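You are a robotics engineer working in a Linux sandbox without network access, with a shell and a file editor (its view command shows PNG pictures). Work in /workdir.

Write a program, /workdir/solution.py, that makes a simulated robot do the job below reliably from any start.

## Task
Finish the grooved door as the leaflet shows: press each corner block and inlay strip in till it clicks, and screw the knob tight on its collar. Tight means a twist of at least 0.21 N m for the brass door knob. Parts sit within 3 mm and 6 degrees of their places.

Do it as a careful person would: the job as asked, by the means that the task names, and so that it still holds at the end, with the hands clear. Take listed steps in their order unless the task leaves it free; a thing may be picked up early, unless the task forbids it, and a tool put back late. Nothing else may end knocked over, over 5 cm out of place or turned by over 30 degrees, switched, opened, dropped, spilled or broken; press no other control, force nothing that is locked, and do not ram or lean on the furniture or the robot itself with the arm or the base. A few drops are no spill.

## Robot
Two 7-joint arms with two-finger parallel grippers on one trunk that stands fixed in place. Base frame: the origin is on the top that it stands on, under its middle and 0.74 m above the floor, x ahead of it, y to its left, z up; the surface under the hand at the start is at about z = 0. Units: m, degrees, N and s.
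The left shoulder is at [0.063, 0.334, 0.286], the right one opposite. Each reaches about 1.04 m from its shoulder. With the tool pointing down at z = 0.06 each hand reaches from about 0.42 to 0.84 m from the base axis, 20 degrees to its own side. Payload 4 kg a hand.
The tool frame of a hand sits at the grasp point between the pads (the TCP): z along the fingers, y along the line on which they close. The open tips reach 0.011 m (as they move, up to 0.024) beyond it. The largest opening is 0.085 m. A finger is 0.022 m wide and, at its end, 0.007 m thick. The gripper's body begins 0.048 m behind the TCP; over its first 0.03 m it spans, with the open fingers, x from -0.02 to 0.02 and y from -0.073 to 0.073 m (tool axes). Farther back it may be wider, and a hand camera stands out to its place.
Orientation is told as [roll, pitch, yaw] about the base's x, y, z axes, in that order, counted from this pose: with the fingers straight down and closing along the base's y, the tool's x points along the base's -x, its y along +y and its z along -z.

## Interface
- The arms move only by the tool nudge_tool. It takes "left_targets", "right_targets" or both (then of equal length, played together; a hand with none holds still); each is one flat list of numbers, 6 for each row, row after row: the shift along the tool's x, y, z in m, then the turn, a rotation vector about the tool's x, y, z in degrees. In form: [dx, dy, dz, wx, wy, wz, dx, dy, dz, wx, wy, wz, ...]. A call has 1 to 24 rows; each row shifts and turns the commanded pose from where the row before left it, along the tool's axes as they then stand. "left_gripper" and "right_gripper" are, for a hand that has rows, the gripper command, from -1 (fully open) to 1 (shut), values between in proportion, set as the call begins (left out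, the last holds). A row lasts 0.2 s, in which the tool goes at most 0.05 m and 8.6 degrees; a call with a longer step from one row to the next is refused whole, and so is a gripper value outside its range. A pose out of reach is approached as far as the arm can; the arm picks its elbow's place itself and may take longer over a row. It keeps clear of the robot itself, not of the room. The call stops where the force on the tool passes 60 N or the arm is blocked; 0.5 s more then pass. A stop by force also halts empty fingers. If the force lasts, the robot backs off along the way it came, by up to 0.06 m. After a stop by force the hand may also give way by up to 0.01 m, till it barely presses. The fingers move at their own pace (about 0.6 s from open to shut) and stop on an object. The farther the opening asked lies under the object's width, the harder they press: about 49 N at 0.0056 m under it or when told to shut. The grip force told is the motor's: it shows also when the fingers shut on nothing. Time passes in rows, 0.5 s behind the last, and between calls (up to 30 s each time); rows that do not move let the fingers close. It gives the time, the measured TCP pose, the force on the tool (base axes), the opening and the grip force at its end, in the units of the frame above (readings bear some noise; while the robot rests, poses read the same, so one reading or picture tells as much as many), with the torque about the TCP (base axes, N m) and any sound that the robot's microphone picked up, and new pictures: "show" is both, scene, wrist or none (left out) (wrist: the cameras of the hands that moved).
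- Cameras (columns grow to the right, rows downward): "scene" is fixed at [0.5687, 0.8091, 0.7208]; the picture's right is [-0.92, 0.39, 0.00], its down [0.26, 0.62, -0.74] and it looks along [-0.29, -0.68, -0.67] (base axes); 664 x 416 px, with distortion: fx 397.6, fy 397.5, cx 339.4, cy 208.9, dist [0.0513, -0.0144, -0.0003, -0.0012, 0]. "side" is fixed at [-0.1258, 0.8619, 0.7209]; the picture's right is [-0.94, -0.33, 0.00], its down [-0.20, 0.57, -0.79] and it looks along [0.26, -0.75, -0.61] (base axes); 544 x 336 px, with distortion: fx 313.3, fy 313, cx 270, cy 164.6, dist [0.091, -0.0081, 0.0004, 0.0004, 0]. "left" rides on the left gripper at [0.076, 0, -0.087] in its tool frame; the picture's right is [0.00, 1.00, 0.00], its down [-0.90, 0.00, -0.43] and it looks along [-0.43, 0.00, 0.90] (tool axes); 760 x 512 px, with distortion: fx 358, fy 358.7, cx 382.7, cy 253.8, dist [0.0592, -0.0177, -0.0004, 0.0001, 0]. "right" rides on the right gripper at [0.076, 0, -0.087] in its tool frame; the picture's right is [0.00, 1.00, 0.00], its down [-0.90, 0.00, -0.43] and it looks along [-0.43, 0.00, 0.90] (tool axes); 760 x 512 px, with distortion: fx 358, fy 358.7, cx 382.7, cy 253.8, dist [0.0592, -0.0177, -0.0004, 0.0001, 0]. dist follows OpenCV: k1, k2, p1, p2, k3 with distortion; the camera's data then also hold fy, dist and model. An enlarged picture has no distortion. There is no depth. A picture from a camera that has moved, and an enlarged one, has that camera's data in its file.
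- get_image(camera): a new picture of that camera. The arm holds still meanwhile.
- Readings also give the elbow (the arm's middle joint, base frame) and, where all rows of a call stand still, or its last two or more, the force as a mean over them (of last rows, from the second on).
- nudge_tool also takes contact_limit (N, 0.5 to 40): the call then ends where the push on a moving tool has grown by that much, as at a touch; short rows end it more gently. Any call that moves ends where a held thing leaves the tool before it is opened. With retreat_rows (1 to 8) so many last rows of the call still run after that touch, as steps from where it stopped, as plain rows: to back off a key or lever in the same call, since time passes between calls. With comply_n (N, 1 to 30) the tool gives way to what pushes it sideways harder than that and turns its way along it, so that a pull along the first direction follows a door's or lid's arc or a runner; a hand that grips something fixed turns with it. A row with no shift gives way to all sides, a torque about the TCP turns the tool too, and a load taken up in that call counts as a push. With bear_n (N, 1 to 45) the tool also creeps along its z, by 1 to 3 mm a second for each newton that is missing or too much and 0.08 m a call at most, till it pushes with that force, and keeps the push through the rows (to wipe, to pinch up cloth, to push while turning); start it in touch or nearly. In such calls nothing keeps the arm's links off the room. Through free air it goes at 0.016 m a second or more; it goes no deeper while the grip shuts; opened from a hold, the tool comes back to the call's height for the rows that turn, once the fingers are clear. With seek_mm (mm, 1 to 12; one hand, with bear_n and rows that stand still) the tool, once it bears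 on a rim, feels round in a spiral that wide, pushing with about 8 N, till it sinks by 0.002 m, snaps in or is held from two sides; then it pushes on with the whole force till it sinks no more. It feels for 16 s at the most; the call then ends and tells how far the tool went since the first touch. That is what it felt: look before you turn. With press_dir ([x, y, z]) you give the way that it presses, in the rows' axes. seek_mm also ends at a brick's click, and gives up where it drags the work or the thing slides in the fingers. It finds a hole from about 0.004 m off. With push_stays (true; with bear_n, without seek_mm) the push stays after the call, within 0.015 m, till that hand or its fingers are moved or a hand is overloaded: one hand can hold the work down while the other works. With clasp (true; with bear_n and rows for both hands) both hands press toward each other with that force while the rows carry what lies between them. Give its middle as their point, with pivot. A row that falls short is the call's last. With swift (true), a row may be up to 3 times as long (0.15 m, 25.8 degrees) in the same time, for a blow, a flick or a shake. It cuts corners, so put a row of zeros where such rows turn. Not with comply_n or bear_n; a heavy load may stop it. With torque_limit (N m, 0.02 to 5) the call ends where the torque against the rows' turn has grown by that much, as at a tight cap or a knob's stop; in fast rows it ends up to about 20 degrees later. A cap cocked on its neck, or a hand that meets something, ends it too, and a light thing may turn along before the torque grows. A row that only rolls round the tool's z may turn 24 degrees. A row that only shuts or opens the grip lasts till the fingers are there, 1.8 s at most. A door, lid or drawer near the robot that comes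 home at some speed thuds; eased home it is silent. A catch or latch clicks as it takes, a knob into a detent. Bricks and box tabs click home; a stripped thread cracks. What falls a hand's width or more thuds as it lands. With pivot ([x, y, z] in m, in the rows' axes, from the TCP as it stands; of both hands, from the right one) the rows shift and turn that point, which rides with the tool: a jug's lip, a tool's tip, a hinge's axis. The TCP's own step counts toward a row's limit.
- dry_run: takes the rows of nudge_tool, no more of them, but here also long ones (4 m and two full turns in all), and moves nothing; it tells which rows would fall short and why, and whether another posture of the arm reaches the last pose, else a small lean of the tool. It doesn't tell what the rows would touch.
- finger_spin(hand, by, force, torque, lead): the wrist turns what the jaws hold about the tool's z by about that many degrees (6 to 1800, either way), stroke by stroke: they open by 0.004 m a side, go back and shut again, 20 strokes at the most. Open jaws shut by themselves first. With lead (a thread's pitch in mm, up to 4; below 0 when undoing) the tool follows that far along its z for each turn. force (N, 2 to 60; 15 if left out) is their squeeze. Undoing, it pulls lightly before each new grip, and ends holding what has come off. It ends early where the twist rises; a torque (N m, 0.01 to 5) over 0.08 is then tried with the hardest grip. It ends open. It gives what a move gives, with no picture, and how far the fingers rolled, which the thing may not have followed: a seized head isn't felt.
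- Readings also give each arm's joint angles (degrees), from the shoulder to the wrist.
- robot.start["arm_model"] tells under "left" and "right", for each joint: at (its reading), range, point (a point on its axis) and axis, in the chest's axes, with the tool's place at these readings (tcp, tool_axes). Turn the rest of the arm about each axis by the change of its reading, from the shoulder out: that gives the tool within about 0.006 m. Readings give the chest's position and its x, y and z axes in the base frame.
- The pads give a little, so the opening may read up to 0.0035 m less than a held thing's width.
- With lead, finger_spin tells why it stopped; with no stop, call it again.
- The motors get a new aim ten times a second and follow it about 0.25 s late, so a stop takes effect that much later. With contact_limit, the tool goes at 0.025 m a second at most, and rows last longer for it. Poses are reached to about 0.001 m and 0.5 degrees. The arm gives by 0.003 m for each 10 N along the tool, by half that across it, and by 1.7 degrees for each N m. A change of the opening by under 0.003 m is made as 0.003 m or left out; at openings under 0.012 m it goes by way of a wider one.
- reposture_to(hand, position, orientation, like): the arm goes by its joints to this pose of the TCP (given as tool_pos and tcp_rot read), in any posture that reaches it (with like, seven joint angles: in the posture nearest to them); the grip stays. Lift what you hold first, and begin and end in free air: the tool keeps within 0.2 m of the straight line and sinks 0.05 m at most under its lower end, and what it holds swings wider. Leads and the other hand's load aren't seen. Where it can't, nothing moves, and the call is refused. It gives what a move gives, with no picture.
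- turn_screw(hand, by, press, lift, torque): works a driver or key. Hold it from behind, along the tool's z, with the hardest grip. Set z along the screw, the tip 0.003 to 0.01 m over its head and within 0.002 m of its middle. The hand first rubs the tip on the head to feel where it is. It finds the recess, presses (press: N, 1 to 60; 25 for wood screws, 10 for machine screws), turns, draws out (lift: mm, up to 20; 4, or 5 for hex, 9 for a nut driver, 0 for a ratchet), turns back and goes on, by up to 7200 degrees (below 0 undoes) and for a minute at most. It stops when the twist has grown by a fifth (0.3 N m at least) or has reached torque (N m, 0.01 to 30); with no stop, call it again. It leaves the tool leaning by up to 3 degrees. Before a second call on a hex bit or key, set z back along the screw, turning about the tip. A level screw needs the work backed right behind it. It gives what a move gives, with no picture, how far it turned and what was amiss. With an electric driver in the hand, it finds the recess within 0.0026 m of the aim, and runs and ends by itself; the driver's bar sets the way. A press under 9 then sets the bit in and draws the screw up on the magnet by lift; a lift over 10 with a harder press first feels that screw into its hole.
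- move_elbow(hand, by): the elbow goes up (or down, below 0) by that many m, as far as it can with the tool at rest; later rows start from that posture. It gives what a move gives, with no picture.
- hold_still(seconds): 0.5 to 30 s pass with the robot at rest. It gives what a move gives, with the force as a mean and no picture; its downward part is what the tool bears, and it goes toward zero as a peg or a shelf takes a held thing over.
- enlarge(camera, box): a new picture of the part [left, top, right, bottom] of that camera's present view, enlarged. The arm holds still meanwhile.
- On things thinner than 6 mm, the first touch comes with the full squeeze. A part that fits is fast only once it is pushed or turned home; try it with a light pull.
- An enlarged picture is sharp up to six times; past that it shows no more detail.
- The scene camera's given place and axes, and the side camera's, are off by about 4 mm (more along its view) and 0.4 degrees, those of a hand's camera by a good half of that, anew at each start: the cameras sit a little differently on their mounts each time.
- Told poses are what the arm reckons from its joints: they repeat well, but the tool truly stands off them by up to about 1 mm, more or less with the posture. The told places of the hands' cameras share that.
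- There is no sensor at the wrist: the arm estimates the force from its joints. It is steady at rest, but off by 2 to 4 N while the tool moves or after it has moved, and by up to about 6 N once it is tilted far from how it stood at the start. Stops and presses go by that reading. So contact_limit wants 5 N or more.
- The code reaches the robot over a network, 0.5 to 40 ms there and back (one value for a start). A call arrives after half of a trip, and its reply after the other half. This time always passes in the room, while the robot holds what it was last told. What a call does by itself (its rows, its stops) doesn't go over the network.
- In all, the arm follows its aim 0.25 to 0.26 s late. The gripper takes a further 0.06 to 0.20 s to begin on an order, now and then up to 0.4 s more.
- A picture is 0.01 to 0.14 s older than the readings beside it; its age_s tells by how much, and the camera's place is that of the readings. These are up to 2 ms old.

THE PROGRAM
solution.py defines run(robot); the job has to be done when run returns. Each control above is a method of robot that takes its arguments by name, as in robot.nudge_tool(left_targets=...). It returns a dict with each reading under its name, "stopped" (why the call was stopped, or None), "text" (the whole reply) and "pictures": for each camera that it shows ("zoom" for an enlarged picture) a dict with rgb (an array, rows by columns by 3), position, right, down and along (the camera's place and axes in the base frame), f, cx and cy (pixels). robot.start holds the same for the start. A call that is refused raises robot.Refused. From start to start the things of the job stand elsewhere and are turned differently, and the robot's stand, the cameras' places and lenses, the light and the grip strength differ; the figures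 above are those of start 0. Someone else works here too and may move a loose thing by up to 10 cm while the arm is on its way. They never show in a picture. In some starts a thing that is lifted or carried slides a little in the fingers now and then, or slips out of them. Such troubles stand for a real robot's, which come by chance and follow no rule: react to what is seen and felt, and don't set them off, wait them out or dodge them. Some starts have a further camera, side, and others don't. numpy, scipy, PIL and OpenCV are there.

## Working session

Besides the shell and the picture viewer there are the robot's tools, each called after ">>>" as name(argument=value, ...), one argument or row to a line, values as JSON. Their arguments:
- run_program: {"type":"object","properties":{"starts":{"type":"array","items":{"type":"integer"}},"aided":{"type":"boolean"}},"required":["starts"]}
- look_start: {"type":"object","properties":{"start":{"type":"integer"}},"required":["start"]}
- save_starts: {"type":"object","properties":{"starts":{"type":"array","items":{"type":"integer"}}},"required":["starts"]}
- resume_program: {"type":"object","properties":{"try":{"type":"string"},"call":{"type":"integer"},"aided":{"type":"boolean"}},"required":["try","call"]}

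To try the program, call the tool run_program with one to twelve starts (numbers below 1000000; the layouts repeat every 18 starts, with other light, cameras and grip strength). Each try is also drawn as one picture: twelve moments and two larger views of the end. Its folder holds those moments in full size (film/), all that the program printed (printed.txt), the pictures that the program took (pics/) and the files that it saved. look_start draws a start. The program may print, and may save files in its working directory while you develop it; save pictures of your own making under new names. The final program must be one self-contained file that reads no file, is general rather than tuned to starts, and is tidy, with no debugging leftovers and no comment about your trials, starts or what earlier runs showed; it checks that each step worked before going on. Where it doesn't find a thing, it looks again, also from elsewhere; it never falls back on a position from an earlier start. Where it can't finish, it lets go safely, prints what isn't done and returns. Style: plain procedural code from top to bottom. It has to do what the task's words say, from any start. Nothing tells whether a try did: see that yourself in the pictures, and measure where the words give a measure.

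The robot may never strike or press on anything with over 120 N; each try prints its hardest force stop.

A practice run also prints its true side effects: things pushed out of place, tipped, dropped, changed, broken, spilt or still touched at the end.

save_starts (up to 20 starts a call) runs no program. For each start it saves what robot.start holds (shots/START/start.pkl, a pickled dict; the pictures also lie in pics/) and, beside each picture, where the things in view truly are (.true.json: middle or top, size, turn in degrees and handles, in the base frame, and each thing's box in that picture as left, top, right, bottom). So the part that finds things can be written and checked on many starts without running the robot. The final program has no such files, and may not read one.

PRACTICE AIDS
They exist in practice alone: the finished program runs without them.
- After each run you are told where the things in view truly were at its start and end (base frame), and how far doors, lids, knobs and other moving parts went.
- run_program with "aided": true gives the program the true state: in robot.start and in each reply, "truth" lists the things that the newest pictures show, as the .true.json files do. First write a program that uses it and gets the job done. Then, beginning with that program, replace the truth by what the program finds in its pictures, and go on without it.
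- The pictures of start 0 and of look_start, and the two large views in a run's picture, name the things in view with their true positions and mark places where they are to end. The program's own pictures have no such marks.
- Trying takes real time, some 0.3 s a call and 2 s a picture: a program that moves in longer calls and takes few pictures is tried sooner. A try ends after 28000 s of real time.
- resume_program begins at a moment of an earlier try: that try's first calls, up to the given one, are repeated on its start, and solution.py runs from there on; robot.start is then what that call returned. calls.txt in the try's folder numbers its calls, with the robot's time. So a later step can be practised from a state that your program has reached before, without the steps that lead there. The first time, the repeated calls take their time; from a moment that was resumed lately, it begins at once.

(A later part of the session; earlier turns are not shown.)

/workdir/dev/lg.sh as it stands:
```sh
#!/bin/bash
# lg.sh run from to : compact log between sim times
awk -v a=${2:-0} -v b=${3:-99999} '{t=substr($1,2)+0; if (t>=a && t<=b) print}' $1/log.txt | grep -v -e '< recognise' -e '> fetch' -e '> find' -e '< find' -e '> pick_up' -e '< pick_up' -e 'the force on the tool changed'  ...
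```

>>> run_program(
  starts=[51,52,53,54,55,56,58,61,63,64,66,68],
  aided=true,
)

```text
start 51: the program ran to its end; ended at 1992 s after 1377 calls; force stops 0; side effects: none; picture: runs/017_start51/film.png
truly, at the start (base frame, m): knob collar middle [0.591, -0.173, 0.004], turned 36.0 degrees; corner block middle [0.055, -0.213, 0.008], turned 106.0 degrees; corner block middle [0.193, -0.296, 0.008], turned 133.0 degrees; corner block middle [0.501, -0.168, 0.008], turned -135.0 degrees; corner block middle [0.368, -0.359, 0.008], turned -141.0 degrees; long inlay strip middle [0.473, 0.229, 0.006], turned -92.0 degrees; long inlay strip middle [0.303, 0.39, 0.014], turned -6.0 degrees; short inlay strip middle [0.452, -0.369, 0.006], turned -163.0 degrees; short inlay strip middle [0.152, -0.012, 0.006], turned -148.0 degrees; brass inlay strip middle [0.349, 0.566, 0.006], turned 105.0 degrees; brass door knob middle [0.066, -0.115, 0.015], turned -147.0 degrees; leaflet middle [0.618, 0.142, 0.133], turned -89.0 degrees; grooved laminate door middle [0.33, 0.1, 0.018], turned -90.0 degrees; short strip board middle [0.348, -0.193, 0.006], turned -90.0 degrees; long strip board middle [0.303, 0.39, 0.006], turned -96.0 degrees
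truly, at the end (base frame, m): corner block middle [0.09, 0.215, 0.012], turned 160.0 degrees; corner block middle [0.262, -0.02, 0.02], turned 90.0 degrees; corner block middle [0.398, -0.02, 0.02], turned -90.0 degrees; corner block middle [0.289, -0.36, 0.008], turned -106.0 degrees; long inlay strip middle [0.473, 0.229, 0.006], turned -92.0 degrees; long inlay strip middle [0.303, 0.39, 0.014], turned -6.0 degrees; short inlay strip middle [0.452, -0.369, 0.006], turned -163.0 degrees; short inlay strip middle [0.152, -0.012, 0.006], turned -148.0 degrees; brass inlay strip middle [0.349, 0.566, 0.006], turned 105.0 degrees; brass door knob middle [0.066, -0.115, 0.015], turned -147.0 degrees; short strip board middle [0.348, -0.193, 0.006], turned -90.0 degrees; long strip board middle [0.303, 0.39, 0.006], turned -96.0 degrees
Mishap: chaos.
Mishap: chaos.
Mishap: the block could not be gripped for its seat.
Mishap: the block is no longer where it was.
Mishap: the block could not be gripped for its seat.
Mishap: the block could not be gripped for its seat.
Mishap: the block could not be gripped for its seat.
Mishap: the block could not be gripped for its seat.
Mishap: the right hand was stopped: stopped in row 6 (right hand): the held thing left the tool; the commanded pose is now the measured one.
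Mishap: the left hand was stopped: stopped in row 2 (left hand): the held thing left the tool; the commanded pose is now the measured one.
Mishap: the block could not be gripped for its seat.
Mishap: the block could not be gripped for its seat.
Mishap: the block could not be gripped for its seat.
Not done: block, block, long strip, long strip, short strip, short strip, brass strip, collar, knob.

start 52: the program ran to its end; ended at 3901 s after 2050 calls; force stops 0; side effects: none; picture: runs/017_start52/film.png
truly, at the start (base frame, m): knob collar middle [0.428, -0.021, 0.004], turned 174.0 degrees; corner block middle [0.116, -0.239, 0.008], turned 72.0 degrees; corner block middle [0.436, 0.041, 0.008], turned -79.0 degrees; corner block middle [0.294, -0.3, 0.008], turned -163.0 degrees; corner block middle [0.181, -0.35, 0.008], turned -46.0 degrees; long inlay strip middle [0.321, 0.348, 0.014], turned -6.0 degrees; long inlay strip middle [0.326, 0.393, 0.014], turned -6.0 degrees; short inlay strip middle [0.481, -0.206, 0.006], turned 17.0 degrees; short inlay strip middle [0.019, -0.221, 0.006], turned 128.0 degrees; brass inlay strip middle [0.276, 0.572, 0.006], turned 176.0 degrees; brass door knob middle [0.555, -0.261, 0.015], turned 38.0 degrees; leaflet middle [0.569, 0.084, 0.133], turned -92.0 degrees; grooved laminate door middle [0.28, 0.1, 0.018], turned -90.0 degrees; short strip board middle [0.298, -0.193, 0.006], turned -90.0 degrees; long strip board middle [0.326, 0.393, 0.006], turned -96.0 degrees
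truly, at the end (base frame, m): knob collar middle [0.428, -0.021, 0.004], turned 174.0 degrees; corner block middle [0.212, -0.02, 0.02], turned 90.0 degrees; corner block middle [0.348, -0.02, 0.02], turned -90.0 degrees; corner block middle [0.348, 0.22, 0.02], turned -180.0 degrees; corner block middle [0.212, 0.22, 0.02], turned 90.0 degrees; long inlay strip middle [0.348, 0.1, 0.02], turned 90.0 degrees; long inlay strip middle [0.212, 0.1, 0.02], turned -90.0 degrees; short inlay strip middle [0.28, -0.02, 0.02], turned 90.0 degrees; short inlay strip middle [0.285, -0.099, 0.023], turned 165.0 degrees; brass inlay strip middle [0.276, 0.572, 0.006], turned 176.0 degrees; brass door knob middle [0.555, -0.261, 0.015], turned 38.0 degrees; short strip board middle [0.297, -0.194, 0.006], turned -91.0 degrees; long strip board middle [0.326, 0.393, 0.006], turned -96.0 degrees
Mishap: chaos.
Mishap: chaos.
Mishap: chaos.
Mishap: the block could not be gripped for its seat.
Mishap: the block could not be gripped for its seat.
Mishap: the block could not be gripped for its seat.
Mishap: the block could not be gripped for its seat.
Mishap: the block could not be gripped for its seat.
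Mishap: the right hand was stopped: stopped in row 3 (right hand): the held thing left the tool; the commanded pose is now the measured one.
Mishap: the left hand was stopped: stopped in row 19 (left hand): the held thing left the tool; the commanded pose is now the measured one.
Mishap: chaos.
Mishap: chaos.
Mishap: chaos.
Mishap: the right hand was stopped: stopped in row 2 (right hand): the held thing left the tool; the commanded pose is now the measured one.
Mishap: chaos.
Mishap: the short strip is no longer where it was.
Mishap: no short strip was found.
Mishap: no clear way for the right arm.
Mishap: no clear way for the right arm.
Mishap: no short strip was found.
Mishap: no short strip was found.
Mishap: no short strip was found.
Mishap: no short strip was found.
Mishap: no short strip was found.
Mishap: no short strip was found.
Mishap: no short strip was found.
Not done: short strip, brass strip, collar, knob.

start 53: the program ran to its end; ended at 2972 s after 2129 calls; force stops 0; side effects: none; picture: runs/017_start53/film.png
truly, at the start (base frame, m): knob collar middle [0.57, -0.258, 0.004], turned 78.0 degrees; corner block middle [0.155, 0.071, 0.008], turned -55.0 degrees; corner block middle [0.517, -0.193, 0.008], turned 175.0 degrees; corner block middle [0.539, -0.136, 0.008], turned 3.0 degrees; corner block middle [0.201, -0.378, 0.008], turned -123.0 degrees; long inlay strip middle [0.403, 0.377, 0.006], turned -179.0 degrees; long inlay strip middle [0.33, 0.455, 0.014], turned 0.0 degrees; short inlay strip middle [0.133, -0.079, 0.006], turned 153.0 degrees; short inlay strip middle [0.329, -0.361, 0.006], turned -16.0 degrees; brass inlay strip middle [0.223, 0.613, 0.006], turned 123.0 degrees; brass door knob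 middle [0.216, -0.246, 0.015], turned 63.0 degrees; leaflet middle [0.618, 0.119, 0.133], turned -91.0 degrees; grooved laminate door middle [0.33, 0.15, 0.018], turned -90.0 degrees; short strip board middle [0.348, -0.142, 0.006], turned -90.0 degrees
truly, at the end (base frame, m): knob collar middle [0.57, -0.258, 0.004], turned 78.0 degrees; corner block middle [0.398, 0.031, 0.02], turned -90.0 degrees; corner block middle [0.262, 0.03, 0.02], turned -90.0 degrees; corner block middle [0.398, 0.271, 0.02], turned -180.0 degrees; corner block middle [0.04, 0.189, 0.012], turned -19.0 degrees; long inlay strip middle [0.403, 0.377, 0.006], turned -179.0 degrees; long inlay strip middle [0.33, 0.455, 0.014], turned 0.0 degrees; short inlay strip middle [0.133, -0.079, 0.006], turned 153.0 degrees; short inlay strip middle [0.329, -0.361, 0.006], turned -16.0 degrees; brass inlay strip middle [0.223, 0.613, 0.006], turned 123.0 degrees; brass door knob middle [0.216, -0.246, 0.015], turned 63.0 degrees; long strip board middle [0.33, 0.455, 0.006], turned -90.0 degrees; short strip board middle [0.348, -0.142, 0.006], turned -90.0 degrees
Mishap: chaos.
Mishap: chaos.
Mishap: the left hand was stopped: stopped in row 2 (left hand): the held thing left the tool; the commanded pose is now the measured one.
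Mishap: chaos.
Mishap: the block could not be gripped for its seat.
Mishap: the block could not be gripped for its seat.
Mishap: the left hand was stopped: stopped (left hand): the held thing left the tool; the commanded pose is now the measured one.
Mishap: no clear way for the left arm.
Mishap: the left hand was stopped: stopped (left hand): the held thing left the tool; the commanded pose is now the measured one.
Mishap: the right hand was stopped: stopped in row 1 (right hand): the held thing left the tool; the commanded pose is now the measured one.
Mishap: the block could not be gripped for its seat.
Mishap: the right hand was stopped: stopped in row 5 (right hand): the held thing left the tool; the commanded pose is now the measured one.
Mishap: chaos.
Mishap: the block could not be gripped for its seat.
Mishap: the block could not be gripped for its seat.
Mishap: the block could not be gripped for its seat.
Mishap: the block could not be gripped for its seat.
Mishap: the left hand was stopped: stopped in row 3 (left hand): the held thing left the tool; the commanded pose is now the measured one.
Mishap: the block could not be gripped for its seat.
Mishap: the block could not be gripped for its seat.
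Mishap: the left hand was stopped: stopped in row 2 (left hand): the held thing left the tool; the commanded pose is now the measured one.
Mishap: the block could not be gripped for its seat.
Mishap: the left hand was stopped: stopped in row 2 (left hand): the held thing left the tool; the commanded pose is now the measured one.
Mishap: the block could not be gripped for its seat.
Not done: block, long strip, long strip, short strip, short strip, brass strip, collar, knob.

start 54: the program ran to its end; ended at 1751 s after 1090 calls; force stops 0; side effects: none; picture: runs/017_start54/film.png
truly, at the start (base frame, m): knob collar middle [0.092, -0.224, 0.004], turned -107.0 degrees; corner block middle [0.125, -0.425, 0.008], turned 88.0 degrees; corner block middle [0.422, -0.094, 0.008], turned 166.0 degrees; corner block middle [0.418, -0.139, 0.008], turned -172.0 degrees; corner block middle [0.344, -0.225, 0.009], turned -172.0 degrees; long inlay strip middle [0.28, 0.26, 0.014], turned 0.0 degrees; long inlay strip middle [0.32, 0.231, 0.006], turned -180.0 degrees; short inlay strip middle [0.389, -0.469, 0.006], turned 32.0 degrees; short inlay strip middle [0.263, -0.532, 0.006], turned 60.0 degrees; brass inlay strip middle [0.277, 0.485, 0.006], turned -88.0 degrees; brass door knob middle [0.306, -0.463, 0.015], turned -176.0 degrees; leaflet middle [0.573, 0.039, 0.133], turned -90.0 degrees; grooved laminate door middle [0.28, 0.0, 0.018], turned -90.0 degrees; short strip board middle [0.307, -0.287, 0.006], turned -93.0 degrees; long strip board middle [0.28, 0.305, 0.006], turned -90.0 degrees
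truly, at the end (base frame, m): knob collar middle [0.279, -0.16, 0.022], turned -114.0 degrees; corner block middle [0.348, 0.12, 0.02], turned 0.0 degrees; corner block middle [0.212, -0.12, 0.02], turned 180.0 degrees; corner block middle [0.348, -0.12, 0.02], turned 180.0 degrees; corner block middle [0.212, 0.12, 0.02], turned 180.0 degrees; long inlay strip middle [0.212, 0.0, 0.02], turned -90.0 degrees; long inlay strip middle [0.348, 0.0, 0.02], turned -90.0 degrees; short inlay strip middle [0.28, 0.12, 0.02], turned 90.0 degrees; short inlay strip middle [0.28, -0.12, 0.02], turned 90.0 degrees; brass inlay strip middle [0.28, 0.0, 0.02], turned -90.0 degrees; brass door knob middle [0.28, -0.16, 0.041], turned -92.0 degrees; short strip board middle [0.307, -0.287, 0.006], turned -93.0 degrees; long strip board middle [0.28, 0.305, 0.006], turned -90.0 degrees
Mishap: chaos.
Mishap: the fingers did not close properly on the block.
Mishap: chaos.
Mishap: chaos.
Mishap: the right hand was stopped: stopped in row 3 (right hand): the held thing left the tool; the commanded pose is now the measured one.
Mishap: chaos.
Mishap: chaos.
Mishap: chaos.
Mishap: chaos.
Mishap: chaos.
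The door is finished.

start 55: the program ran to its end; ended at 3010 s after 1844 calls; force stops 0; side effects: none; picture: runs/017_start55/film.png
truly, at the start (base frame, m): knob collar middle [0.123, -0.221, 0.004], turned -75.0 degrees; corner block middle [0.647, -0.115, 0.008], turned -179.0 degrees; corner block middle [0.479, 0.039, 0.008], turned 11.0 degrees; corner block middle [0.57, -0.14, 0.008], turned 12.0 degrees; corner block middle [0.339, -0.235, 0.008], turned 140.0 degrees; long inlay strip middle [0.379, 0.393, 0.014], turned 3.0 degrees; long inlay strip middle [0.377, 0.438, 0.014], turned 3.0 degrees; short inlay strip middle [0.281, -0.102, 0.014], turned -87.0 degrees; short inlay strip middle [0.397, -0.297, 0.006], turned 105.0 degrees; brass inlay strip middle [0.24, 0.605, 0.006], turned -86.0 degrees; brass door knob middle [0.479, -0.236, 0.015], turned -157.0 degrees; leaflet middle [0.614, 0.15, 0.133], turned -90.0 degrees; grooved laminate door middle [0.33, 0.15, 0.018], turned -90.0 degrees; short strip board middle [0.345, -0.131, 0.006], turned -87.0 degrees; long strip board middle [0.377, 0.438, 0.006], turned -87.0 degrees
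truly, at the end (base frame, m): knob collar middle [0.123, -0.221, 0.004], turned -75.0 degrees; corner block middle [0.662, -0.16, 0.008], turned 161.0 degrees; corner block middle [0.398, 0.03, 0.02], turned 0.0 degrees; corner block middle [0.262, 0.03, 0.02], turned 90.0 degrees; corner block middle [0.239, -0.36, 0.012], turned -38.0 degrees; long inlay strip middle [0.379, 0.393, 0.014], turned 3.0 degrees; long inlay strip middle [0.377, 0.438, 0.014], turned 3.0 degrees; short inlay strip middle [0.281, -0.102, 0.014], turned -87.0 degrees; short inlay strip middle [0.397, -0.297, 0.006], turned 105.0 degrees; brass inlay strip middle [0.24, 0.605, 0.006], turned -86.0 degrees; brass door knob middle [0.479, -0.236, 0.015], turned -157.0 degrees; short strip board middle [0.345, -0.131, 0.006], turned -87.0 degrees; long strip board middle [0.377, 0.438, 0.006], turned -87.0 degrees
Mishap: chaos.
Mishap: the block could not be gripped for its seat.
Mishap: the block could not be gripped for its seat.
Mishap: the right hand was stopped: stopped in row 3 (right hand): the held thing left the tool; the commanded pose is now the measured one.
Mishap: the right hand was stopped: stopped in row 3 (right hand): the held thing left the tool; the commanded pose is now the measured one.
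Mishap: the right hand was stopped: stopped in row 2 (right hand): the held thing left the tool; the commanded pose is now the measured one.
Mishap: the block is no longer where it was.
Mishap: chaos.
Mishap: the right hand was stopped: stopped in row 2 (right hand): the held thing left the tool; the commanded pose is now the measured one.
Mishap: the block could not be gripped for its seat.
Mishap: the block could not be gripped for its seat.
Mishap: the block could not be gripped for its seat.
Mishap: the block could not be gripped for its seat.
Mishap: the block could not be gripped for its seat.
Mishap: the left hand was stopped: stopped in row 2 (left hand): the held thing left the tool; the commanded pose is now the measured one.
Mishap: the block could not be gripped for its seat.
Mishap: the block could not be gripped for its seat.
Mishap: the right hand was stopped: stopped in row 2 (right hand): the held thing left the tool; the commanded pose is now the measured one.
Mishap: the block could not be gripped for its seat.
Not done: block, block, long strip, long strip, short strip, short strip, brass strip, collar, knob.

start 56: the program ran to its end; ended at 1759 s after 1059 calls; force stops 0; side effects: none; picture: runs/017_start56/film.png
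truly, at the start (base frame, m): knob collar middle [0.515, -0.217, 0.004], turned -17.0 degrees; corner block middle [0.504, -0.271, 0.008], turned 34.0 degrees; corner block middle [0.596, -0.192, 0.008], turned -8.0 degrees; corner block middle [0.212, -0.315, 0.008], turned -56.0 degrees; corner block middle [0.313, -0.275, 0.008], turned 55.0 degrees; long inlay strip middle [0.292, 0.392, 0.014], turned 6.0 degrees; long inlay strip middle [0.287, 0.437, 0.014], turned 6.0 degrees; short inlay strip middle [0.085, -0.184, 0.006], turned 90.0 degrees; short inlay strip middle [0.394, -0.314, 0.006], turned 29.0 degrees; brass inlay strip middle [0.311, 0.59, 0.006], turned -26.0 degrees; brass door knob middle [0.284, -0.375, 0.015], turned -144.0 degrees; leaflet middle [0.615, 0.052, 0.133], turned -92.0 degrees; grooved laminate door middle [0.33, 0.15, 0.018], turned -90.0 degrees; short strip board middle [0.348, -0.142, 0.006], turned -90.0 degrees
truly, at the end (base frame, m): knob collar middle [0.33, -0.01, 0.022], turned -39.0 degrees; corner block middle [0.398, 0.27, 0.02], turned 90.0 degrees; corner block middle [0.398, 0.03, 0.02], turned 0.0 degrees; corner block middle [0.262, 0.03, 0.02], turned 0.0 degrees; corner block middle [0.262, 0.27, 0.02], turned 180.0 degrees; long inlay strip middle [0.398, 0.15, 0.02], turned -90.0 degrees; long inlay strip middle [0.262, 0.15, 0.02], turned -90.0 degrees; short inlay strip middle [0.33, 0.27, 0.02], turned 90.0 degrees; short inlay strip middle [0.33, 0.03, 0.02], turned -90.0 degrees; brass inlay strip middle [0.33, 0.15, 0.02], turned -90.0 degrees; brass door knob middle [0.33, -0.01, 0.041], turned -58.0 degrees; long strip board middle [0.287, 0.437, 0.006], turned -85.0 degrees; short strip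 board middle [0.348, -0.142, 0.006], turned -90.0 degrees
Mishap: chaos.
Mishap: the block is no longer where it was.
Mishap: chaos.
Mishap: chaos.
Mishap: chaos.
Mishap: no clear way for the left arm.
Mishap: the left hand did not get to its place.
Mishap: no clear way for the left arm.
Mishap: the left hand did not get to its place.
Mishap: the left hand did not get to its place.
Mishap: no clear way for the left arm.
Mishap: no clear way for the left arm.
Mishap: no clear way for the left arm.
Mishap: the left hand did not get to its place.
Mishap: the left hand was stopped: stopped in row 13 (left hand): the held thing left the tool; the commanded pose is now the measured one.
Mishap: chaos.
Mishap: chaos.
Mishap: chaos.
Mishap: chaos.
The door is finished.

start 58: the program ran to its end; ended at 2588 s after 1757 calls; force stops 0; side effects: none; picture: runs/017_start58/film.png
truly, at the start (base frame, m): knob collar middle [0.63, -0.236, 0.004], turned 33.0 degrees; corner block middle [0.165, -0.353, 0.008], turned -85.0 degrees; corner block middle [0.534, -0.294, 0.008], turned 0.0 degrees; corner block middle [0.159, -0.289, 0.008], turned -57.0 degrees; corner block middle [0.617, -0.21, 0.009], turned 32.0 degrees; long inlay strip middle [0.298, 0.274, 0.006], turned 180.0 degrees; long inlay strip middle [0.33, 0.355, 0.014], turned 0.0 degrees; short inlay strip middle [0.366, -0.17, 0.008], turned -90.0 degrees; short inlay strip middle [0.291, -0.387, 0.006], turned 61.0 degrees; brass inlay strip middle [0.292, 0.508, 0.006], turned -164.0 degrees; brass door knob middle [0.461, -0.413, 0.015], turned 161.0 degrees; leaflet middle [0.59, 0.091, 0.133], turned -97.0 degrees; grooved laminate door middle [0.33, 0.05, 0.018], turned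 -90.0 degrees; short strip board middle [0.348, -0.242, 0.006], turned -90.0 degrees; long strip board middle [0.33, 0.355, 0.006], turned -90.0 degrees
truly, at the end (base frame, m): knob collar middle [0.63, -0.236, 0.004], turned 33.0 degrees; corner block middle [0.165, -0.353, 0.008], turned -85.0 degrees; corner block middle [0.262, -0.07, 0.02], turned 90.0 degrees; corner block middle [0.066, -0.185, 0.012], turned -164.0 degrees; corner block middle [0.398, -0.07, 0.02], turned 0.0 degrees; long inlay strip middle [0.298, 0.274, 0.006], turned 180.0 degrees; long inlay strip middle [0.33, 0.355, 0.014], turned 0.0 degrees; short inlay strip middle [0.366, -0.17, 0.008], turned -90.0 degrees; short inlay strip middle [0.291, -0.387, 0.006], turned 61.0 degrees; brass inlay strip middle [0.292, 0.508, 0.006], turned -164.0 degrees; brass door knob middle [0.461, -0.413, 0.015], turned 161.0 degrees; short strip board middle [0.348, -0.242, 0.006], turned -90.0 degrees; long strip board middle [0.33, 0.355, 0.006], turned -90.0 degrees
Mishap: chaos.
Mishap: chaos.
Mishap: the block is no longer where it was.
Mishap: chaos.
Mishap: the block could not be gripped for its seat.
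Mishap: the block could not be gripped for its seat.
Mishap: the block could not be gripped for its seat.
Mishap: the block could not be gripped for its seat.
Mishap: the block could not be gripped for its seat.
Mishap: the block could not be gripped for its seat.
Mishap: the block could not be gripped for its seat.
Mishap: the block could not be gripped for its seat.
Mishap: the block could not be gripped for its seat.
Mishap: the block could not be gripped for its seat.
Mishap: the block could not be gripped for its seat.
Not done: block, block, long strip, long strip, short strip, short strip, brass strip, collar, knob.

start 61: the program ran to its end; ended at 2016 s after 1457 calls; force stops 0; side effects: none; picture: runs/017_start61/film.png
truly, at the start (base frame, m): knob collar middle [0.199, -0.642, 0.004], turned 135.0 degrees; corner block middle [0.073, -0.577, 0.008], turned 151.0 degrees; corner block middle [0.292, -0.651, 0.008], turned 112.0 degrees; corner block middle [0.366, -0.711, 0.008], turned 26.0 degrees; corner block middle [0.358, -0.653, 0.008], turned -115.0 degrees; long inlay strip middle [0.294, 0.163, 0.006], turned -9.0 degrees; long inlay strip middle [0.242, 0.041, 0.014], turned 1.0 degrees; short inlay strip middle [0.031, -0.675, 0.006], turned 98.0 degrees; short inlay strip middle [0.034, -0.216, 0.006], turned -16.0 degrees; brass inlay strip middle [0.241, 0.086, 0.014], turned 1.0 degrees; brass door knob middle [0.039, -0.506, 0.015], turned -124.0 degrees; leaflet middle [0.499, -0.253, 0.133], turned -93.0 degrees; short strip board middle [0.248, -0.542, 0.006], turned -90.0 degrees; long strip board middle [0.242, 0.041, 0.006], turned -89.0 degrees
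truly, at the end (base frame, m): knob collar middle [0.199, -0.642, 0.004], turned 135.0 degrees; corner block middle [0.162, -0.37, 0.02], turned -90.0 degrees; corner block middle [0.298, -0.37, 0.02], turned -180.0 degrees; corner block middle [0.352, -0.658, 0.009], turned 32.0 degrees; corner block middle [0.163, -0.786, 0.012], turned 86.0 degrees; long inlay strip middle [0.294, 0.163, 0.006], turned -9.0 degrees; long inlay strip middle [0.242, 0.041, 0.014], turned 1.0 degrees; short inlay strip middle [0.031, -0.675, 0.006], turned 98.0 degrees; short inlay strip middle [0.034, -0.216, 0.006], turned -16.0 degrees; brass inlay strip middle [0.241, 0.086, 0.014], turned 1.0 degrees; brass door knob middle [0.039, -0.506, 0.015], turned -124.0 degrees; short strip board middle [0.248, -0.543, 0.006], turned -90.0 degrees; grooved laminate door middle [0.23, -0.25, 0.018], turned -90.0 degrees
Mishap: chaos.
Mishap: chaos.
Mishap: the block is no longer where it was.
Mishap: the block could not be gripped for its seat.
Mishap: the block could not be gripped for its seat.
Mishap: the block could not be gripped for its seat.
Mishap: the block could not be gripped for its seat.
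Mishap: the block could not be gripped for its seat.
Mishap: the block could not be gripped for its seat.
Mishap: the block could not be gripped for its seat.
Mishap: the block could not be gripped for its seat.
Mishap: the block could not be gripped for its seat.
Mishap: the block could not be gripped for its seat.
Not done: block, block, long strip, long strip, short strip, short strip, brass strip, collar, knob.

start 63: the program ran to its end; ended at 1939 s after 1225 calls; force stops 0; side effects: none; picture: runs/017_start63/film.png
truly, at the start (base frame, m): knob collar middle [0.145, -0.038, 0.004], turned -152.0 degrees; corner block middle [0.147, -0.123, 0.008], turned 52.0 degrees; corner block middle [0.333, -0.239, 0.008], turned 169.0 degrees; corner block middle [0.465, -0.245, 0.008], turned 40.0 degrees; corner block middle [0.505, -0.156, 0.008], turned -76.0 degrees; long inlay strip middle [0.484, 0.14, 0.006], turned -97.0 degrees; long inlay strip middle [0.36, 0.444, 0.014], turned 1.0 degrees; short inlay strip middle [0.063, -0.201, 0.006], turned -33.0 degrees; short inlay strip middle [0.094, 0.068, 0.006], turned -146.0 degrees; brass inlay strip middle [0.228, 0.611, 0.006], turned -41.0 degrees; brass door knob middle [0.374, -0.291, 0.015], turned 170.0 degrees; leaflet middle [0.619, 0.14, 0.133], turned -90.0 degrees; grooved laminate door middle [0.33, 0.15, 0.018], turned -90.0 degrees; short strip board middle [0.348, -0.142, 0.006], turned -90.0 degrees; long strip board middle [0.36, 0.444, 0.006], turned -89.0 degrees
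truly, at the end (base frame, m): knob collar middle [0.145, -0.038, 0.004], turned -152.0 degrees; corner block middle [0.262, 0.03, 0.02], turned 0.0 degrees; corner block middle [0.04, 0.19, 0.012], turned 78.0 degrees; corner block middle [0.398, 0.03, 0.02], turned 90.0 degrees; corner block middle [0.091, 0.191, 0.012], turned -9.0 degrees; long inlay strip middle [0.484, 0.14, 0.006], turned -97.0 degrees; long inlay strip middle [0.36, 0.444, 0.014], turned 1.0 degrees; short inlay strip middle [0.063, -0.201, 0.006], turned -33.0 degrees; short inlay strip middle [0.094, 0.068, 0.006], turned -146.0 degrees; brass inlay strip middle [0.228, 0.611, 0.006], turned -41.0 degrees; brass door knob middle [0.374, -0.291, 0.015], turned 170.0 degrees; short strip board middle [0.348, -0.142, 0.006], turned -90.0 degrees; long strip board middle [0.36, 0.444, 0.006], turned -89.0 degrees
Mishap: the block is no longer where it was.
Mishap: chaos.
Mishap: chaos.
Mishap: the block can be neither gripped nor slid.
Mishap: chaos.
Mishap: the right hand was stopped: stopped in row 10 (right hand): the held thing left the tool; the commanded pose is now the measured one.
Mishap: no clear way for the right arm.
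Mishap: the left hand did not get to its place.
Mishap: no clear way for the right arm.
Mishap: the left hand was stopped: stopped in row 2 (left hand): the held thing left the tool; the commanded pose is now the measured one.
Mishap: the block could not be gripped for its seat.
Mishap: the block could not be gripped for its seat.
Mishap: the block could not be gripped for its seat.
Mishap: the block could not be gripped for its seat.
Mishap: the block could not be gripped for its seat.
Not done: block, block, long strip, long strip, short strip, short strip, brass strip, collar, knob.

start 64: the program ran to its end; ended at 1892 s after 1391 calls; force stops 0; side effects: none; picture: runs/017_start64/film.png
truly, at the start (base frame, m): knob collar middle [0.186, 0.02, 0.004], turned 178.0 degrees; corner block middle [0.516, -0.265, 0.008], turned 105.0 degrees; corner block middle [0.061, -0.142, 0.008], turned -45.0 degrees; corner block middle [0.65, -0.099, 0.008], turned -66.0 degrees; corner block middle [0.565, -0.124, 0.008], turned 101.0 degrees; long inlay strip middle [0.241, 0.429, 0.014], turned -6.0 degrees; long inlay strip middle [0.329, 0.375, 0.006], turned 2.0 degrees; short inlay strip middle [0.198, -0.295, 0.006], turned 133.0 degrees; short inlay strip middle [0.471, 0.013, 0.006], turned 170.0 degrees; brass inlay strip middle [0.354, 0.617, 0.006], turned 19.0 degrees; brass door knob middle [0.377, -0.276, 0.015], turned 79.0 degrees; leaflet middle [0.615, 0.157, 0.133], turned -90.0 degrees; grooved laminate door middle [0.33, 0.15, 0.018], turned -90.0 degrees; short strip board middle [0.348, -0.142, 0.006], turned -90.0 degrees
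truly, at the end (base frame, m): knob collar middle [0.186, 0.02, 0.004], turned 178.0 degrees; corner block middle [0.398, 0.03, 0.02], turned -180.0 degrees; corner block middle [0.262, 0.03, 0.02], turned 0.0 degrees; corner block middle [0.139, 0.165, 0.012], turned -178.0 degrees; long inlay strip middle [0.241, 0.429, 0.014], turned -6.0 degrees; long inlay strip middle [0.329, 0.375, 0.006], turned 2.0 degrees; short inlay strip middle [0.198, -0.295, 0.006], turned 133.0 degrees; short inlay strip middle [0.471, 0.013, 0.006], turned 170.0 degrees; brass inlay strip middle [0.354, 0.617, 0.006], turned 19.0 degrees; brass door knob middle [0.377, -0.276, 0.015], turned 79.0 degrees; long strip board middle [0.246, 0.474, 0.006], turned -96.0 degrees; short strip board middle [0.348, -0.142, 0.006], turned -90.0 degrees
Mishap: the fingers did not close properly on the block.
Mishap: the right hand was stopped: stopped in row 2 (right hand): the held thing left the tool; the commanded pose is now the measured one.
Mishap: chaos.
Mishap: no camera can get a view of the place.
Mishap: chaos.
Mishap: the block could not be gripped for its seat.
Mishap: chaos.
Mishap: no camera can get a view of the place.
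Mishap: the block could not be gripped for its seat.
Mishap: the right hand was stopped: stopped in row 1 (right hand): the held thing left the tool; the commanded pose is now the measured one.
Mishap: the block could not be gripped for its seat.
Mishap: the block could not be gripped for its seat.
Mishap: the block could not be gripped for its seat.
Mishap: the block could not be gripped for its seat.
Mishap: the right hand was stopped: stopped in row 2 (right hand): the held thing left the tool; the commanded pose is now the measured one.
Mishap: the block could not be gripped for its seat.
Mishap: the block could not be gripped for its seat.
Not done: block, block, long strip, long strip, short strip, short strip, brass strip, collar, knob.

start 66: the program ran to its end; ended at 2173 s after 1640 calls; force stops 0; side effects: none; picture: runs/017_start66/film.png
truly, at the start (base frame, m): knob collar middle [0.347, -0.272, 0.004], turned -128.0 degrees; corner block middle [0.13, 0.101, 0.008], turned 60.0 degrees; corner block middle [0.498, -0.058, 0.01], turned 151.0 degrees; corner block middle [0.352, -0.377, 0.008], turned 101.0 degrees; corner block middle [0.592, -0.252, 0.008], turned 25.0 degrees; long inlay strip middle [0.33, 0.41, 0.014], turned 0.0 degrees; long inlay strip middle [0.215, 0.579, 0.006], turned -20.0 degrees; short inlay strip middle [0.419, -0.264, 0.006], turned -22.0 degrees; short inlay strip middle [0.168, -0.223, 0.006], turned -103.0 degrees; brass inlay strip middle [0.261, 0.372, 0.006], turned 6.0 degrees; brass door knob middle [0.263, -0.217, 0.015], turned -95.0 degrees; leaflet middle [0.594, 0.259, 0.133], turned -96.0 degrees; short strip board middle [0.363, -0.114, 0.006], turned -88.0 degrees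; grooved laminate door middle [0.33, 0.15, 0.018], turned -90.0 degrees; long strip board middle [0.33, 0.455, 0.006], turned -90.0 degrees
truly, at the end (base frame, m): knob collar middle [0.347, -0.272, 0.004], turned -128.0 degrees; corner block middle [0.262, 0.03, 0.02], turned 90.0 degrees; corner block middle [0.398, 0.03, 0.02], turned -90.0 degrees; corner block middle [0.398, 0.27, 0.02], turned -180.0 degrees; corner block middle [0.291, -0.411, 0.012], turned -124.0 degrees; long inlay strip middle [0.33, 0.41, 0.014], turned 0.0 degrees; long inlay strip middle [0.215, 0.579, 0.006], turned -20.0 degrees; short inlay strip middle [0.419, -0.264, 0.006], turned -22.0 degrees; short inlay strip middle [0.168, -0.223, 0.006], turned -103.0 degrees; brass inlay strip middle [0.261, 0.372, 0.006], turned 6.0 degrees; brass door knob middle [0.263, -0.217, 0.015], turned -95.0 degrees; long strip board middle [0.33, 0.455, 0.006], turned -90.0 degrees; short strip board middle [0.362, -0.114, 0.006], turned -88.0 degrees
Mishap: chaos.
Mishap: chaos.
Mishap: chaos.
Mishap: the block could not be gripped for its seat.
Mishap: the block could not be gripped for its seat.
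Mishap: the block could not be gripped for its seat.
Mishap: the block could not be gripped for its seat.
Mishap: the block could not be gripped for its seat.
Mishap: the block could not be gripped for its seat.
Mishap: the block could not be gripped for its seat.
Mishap: the block could not be gripped for its seat.
Mishap: the block could not be gripped for its seat.
Mishap: the block could not be gripped for its seat.
Mishap: the block could not be gripped for its seat.
Not done: block, long strip, long strip, short strip, short strip, brass strip, collar, knob.

start 68: the program ran to its end; ended at 2469 s after 1798 calls; force stops 0; side effects: none; picture: runs/017_start68/film.png
truly, at the start (base frame, m): knob collar middle [0.179, -0.316, 0.004], turned -138.0 degrees; corner block middle [0.088, -0.036, 0.008], turned -62.0 degrees; corner block middle [0.585, -0.349, 0.008], turned -61.0 degrees; corner block middle [0.116, 0.018, 0.008], turned 100.0 degrees; corner block middle [0.61, -0.217, 0.008], turned -116.0 degrees; long inlay strip middle [0.283, 0.274, 0.006], turned -2.0 degrees; long inlay strip middle [0.33, 0.355, 0.014], turned 0.0 degrees; short inlay strip middle [0.388, -0.454, 0.006], turned 146.0 degrees; short inlay strip middle [0.462, -0.072, 0.006], turned -4.0 degrees; brass inlay strip middle [0.309, 0.523, 0.006], turned 79.0 degrees; brass door knob middle [0.583, -0.288, 0.015], turned -125.0 degrees; leaflet middle [0.613, 0.057, 0.133], turned -95.0 degrees; grooved laminate door middle [0.33, 0.05, 0.018], turned -90.0 degrees; short strip board middle [0.348, -0.242, 0.006], turned -90.0 degrees; long strip board middle [0.33, 0.355, 0.006], turned -90.0 degrees
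truly, at the end (base frame, m): knob collar middle [0.179, -0.316, 0.004], turned -138.0 degrees; corner block middle [0.262, -0.07, 0.02], turned 0.0 degrees; corner block middle [0.398, 0.17, 0.02], turned 0.0 degrees; corner block middle [0.214, 0.49, 0.012], turned 124.0 degrees; corner block middle [0.398, -0.07, 0.02], turned 0.0 degrees; long inlay strip middle [0.283, 0.274, 0.006], turned -2.0 degrees; long inlay strip middle [0.33, 0.355, 0.014], turned 0.0 degrees; short inlay strip middle [0.388, -0.454, 0.006], turned 146.0 degrees; short inlay strip middle [0.462, -0.072, 0.006], turned -4.0 degrees; brass inlay strip middle [0.309, 0.523, 0.006], turned 79.0 degrees; brass door knob middle [0.58, -0.292, 0.015], turned -125.0 degrees; short strip board middle [0.348, -0.242, 0.006], turned -90.0 degrees; long strip board middle [0.33, 0.355, 0.006], turned -90.0 degrees
Mishap: chaos.
Mishap: chaos.
Mishap: chaos.
Mishap: the block is no longer where it was.
Mishap: chaos.
Mishap: the block could not be gripped for its seat.
Mishap: the block could not be gripped for its seat.
Mishap: the block could not be gripped for its seat.
Mishap: the block could not be gripped for its seat.
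Mishap: the block could not be gripped for its seat.
Mishap: the block could not be gripped for its seat.
Mishap: the block could not be gripped for its seat.
Mishap: the block could not be gripped for its seat.
Mishap: the block could not be gripped for its seat.
Mishap: the block could not be gripped for its seat.
Mishap: the block could not be gripped for its seat.
Not done: block, long strip, long strip, short strip, short strip, brass strip, collar, knob.
```

```bash
cd /workdir
W=200 dev/lg.sh runs/017_start58 | grep -e examine -e plan_grasp -e plan_laying -e TROUBLE -e see_load -e CHAOS | sed -e 's/joints=\[[^]]*\]//' | awk '/CHAOS/{n++} n>=3' | head -24 | cut -c1-190
```

```text
[608 #342] CHAOS drop block [0.175 0.062 0.07 ]
[610 #343] X move_through TROUBLE chaos
[629 #353] < examine -> True {block P([151.1 63.9 12. ]|[90.1 0.1 75.1]) } v70 (cpu 3.4)
[629 #353] < plan_grasp -> {hand=right  cost=8.5771 gap=0.0407 load={block grip=P([ 4.1 0. 24.2]|[-135. 0. 90.])} opening=0.0380}
[652 #367] < see_load -> P([151.7 64.1 70.1]|[90.1 -0.1 75.2]) grip change [-0.04 0.48 -0.55 0.09 -0.2 0.23] share 0.89 n 96 v72 
[652 #367] < plan_laying -> None 
[652 #367] < plan_laying -> {hand=right  cost=15.6790 gap=0.0369} (cpu 2.1)
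[665 #375] < examine -> True {block P([ 82.5 -164.2 12.1]|[ 90.2 0. 114.2]) } v73 (cpu 2.9)
[665 #375] < plan_grasp -> {hand=right  cost=7.6525 gap=0.0367 load={block grip=P([ 4.1 0. 24.2]|[-135. 0. 90.])} opening=0.0380}
[680 #389] < see_load -> P([ 83. -163.6 69.9]|[ 90. -0.2 114.2]) grip change [ 0.24 0.92 -0.02 0.63 -0.05 0.09] share 0.86 n 94 v75 
[680 #389] < plan_laying -> None 
[680 #389] < plan_laying -> {hand=right  cost=15.6363 gap=0.0409} (cpu 2.7)
[694 #397] < examine -> True {block P([ 156.9 -132.8 12. ]|[90.1 0. 66.5]) } v76 (cpu 3.2)
[694 #397] < plan_grasp -> {hand=right  cost=7.6446 gap=0.0406 load={block grip=P([ 4.1 0. 24.2]|[-135. 0. 90.])} opening=0.0380}
[708 #409] < see_load -> P([ 156.9 -132.7 70.3]|[90.2 -0. 66.4]) grip change [-0.09 0.36 -0.32 0.34 -0.05 0.33] share 0.90 n 98 v78 
[708 #409] < plan_laying -> None 
[708 #409] < plan_laying -> {hand=right  cost=15.6028 gap=0.0419} (cpu 2.5)
[722 #417] < examine -> True {block P([ 81.8 -213.1 12.1]|[ 90.2 0. 105.9]) } v79 (cpu 3.1)
[722 #417] < plan_grasp -> {hand=right  cost=7.5992 gap=0.0406 load={block grip=P([ 4.1 0. 24.2]|[-135. 0. 90.])} opening=0.0380}
[738 #431] < see_load -> P([ 81.8 -213.1 70.1]|[ 90.2 -0.3 106. ]) grip change [-0.09 0.63 0.04 0.09 0.31 -0.16] share 0.85 n 98 v81 
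[738 #431] < plan_laying -> None 
[738 #431] < plan_laying -> {hand=right  cost=15.3879 gap=0.0406} (cpu 2.4)
[750 #439] < examine -> True {block P([ 106.5 -161.6 12.1]|[90.4 -0. 94.4]) } v82 (cpu 3.3)
[750 #439] < plan_grasp -> {hand=right  cost=7.6315 gap=0.0402 load={block grip=P([ 4.1 0. 24.2]|[-135. 0. 90.])} opening=0.0380}
```

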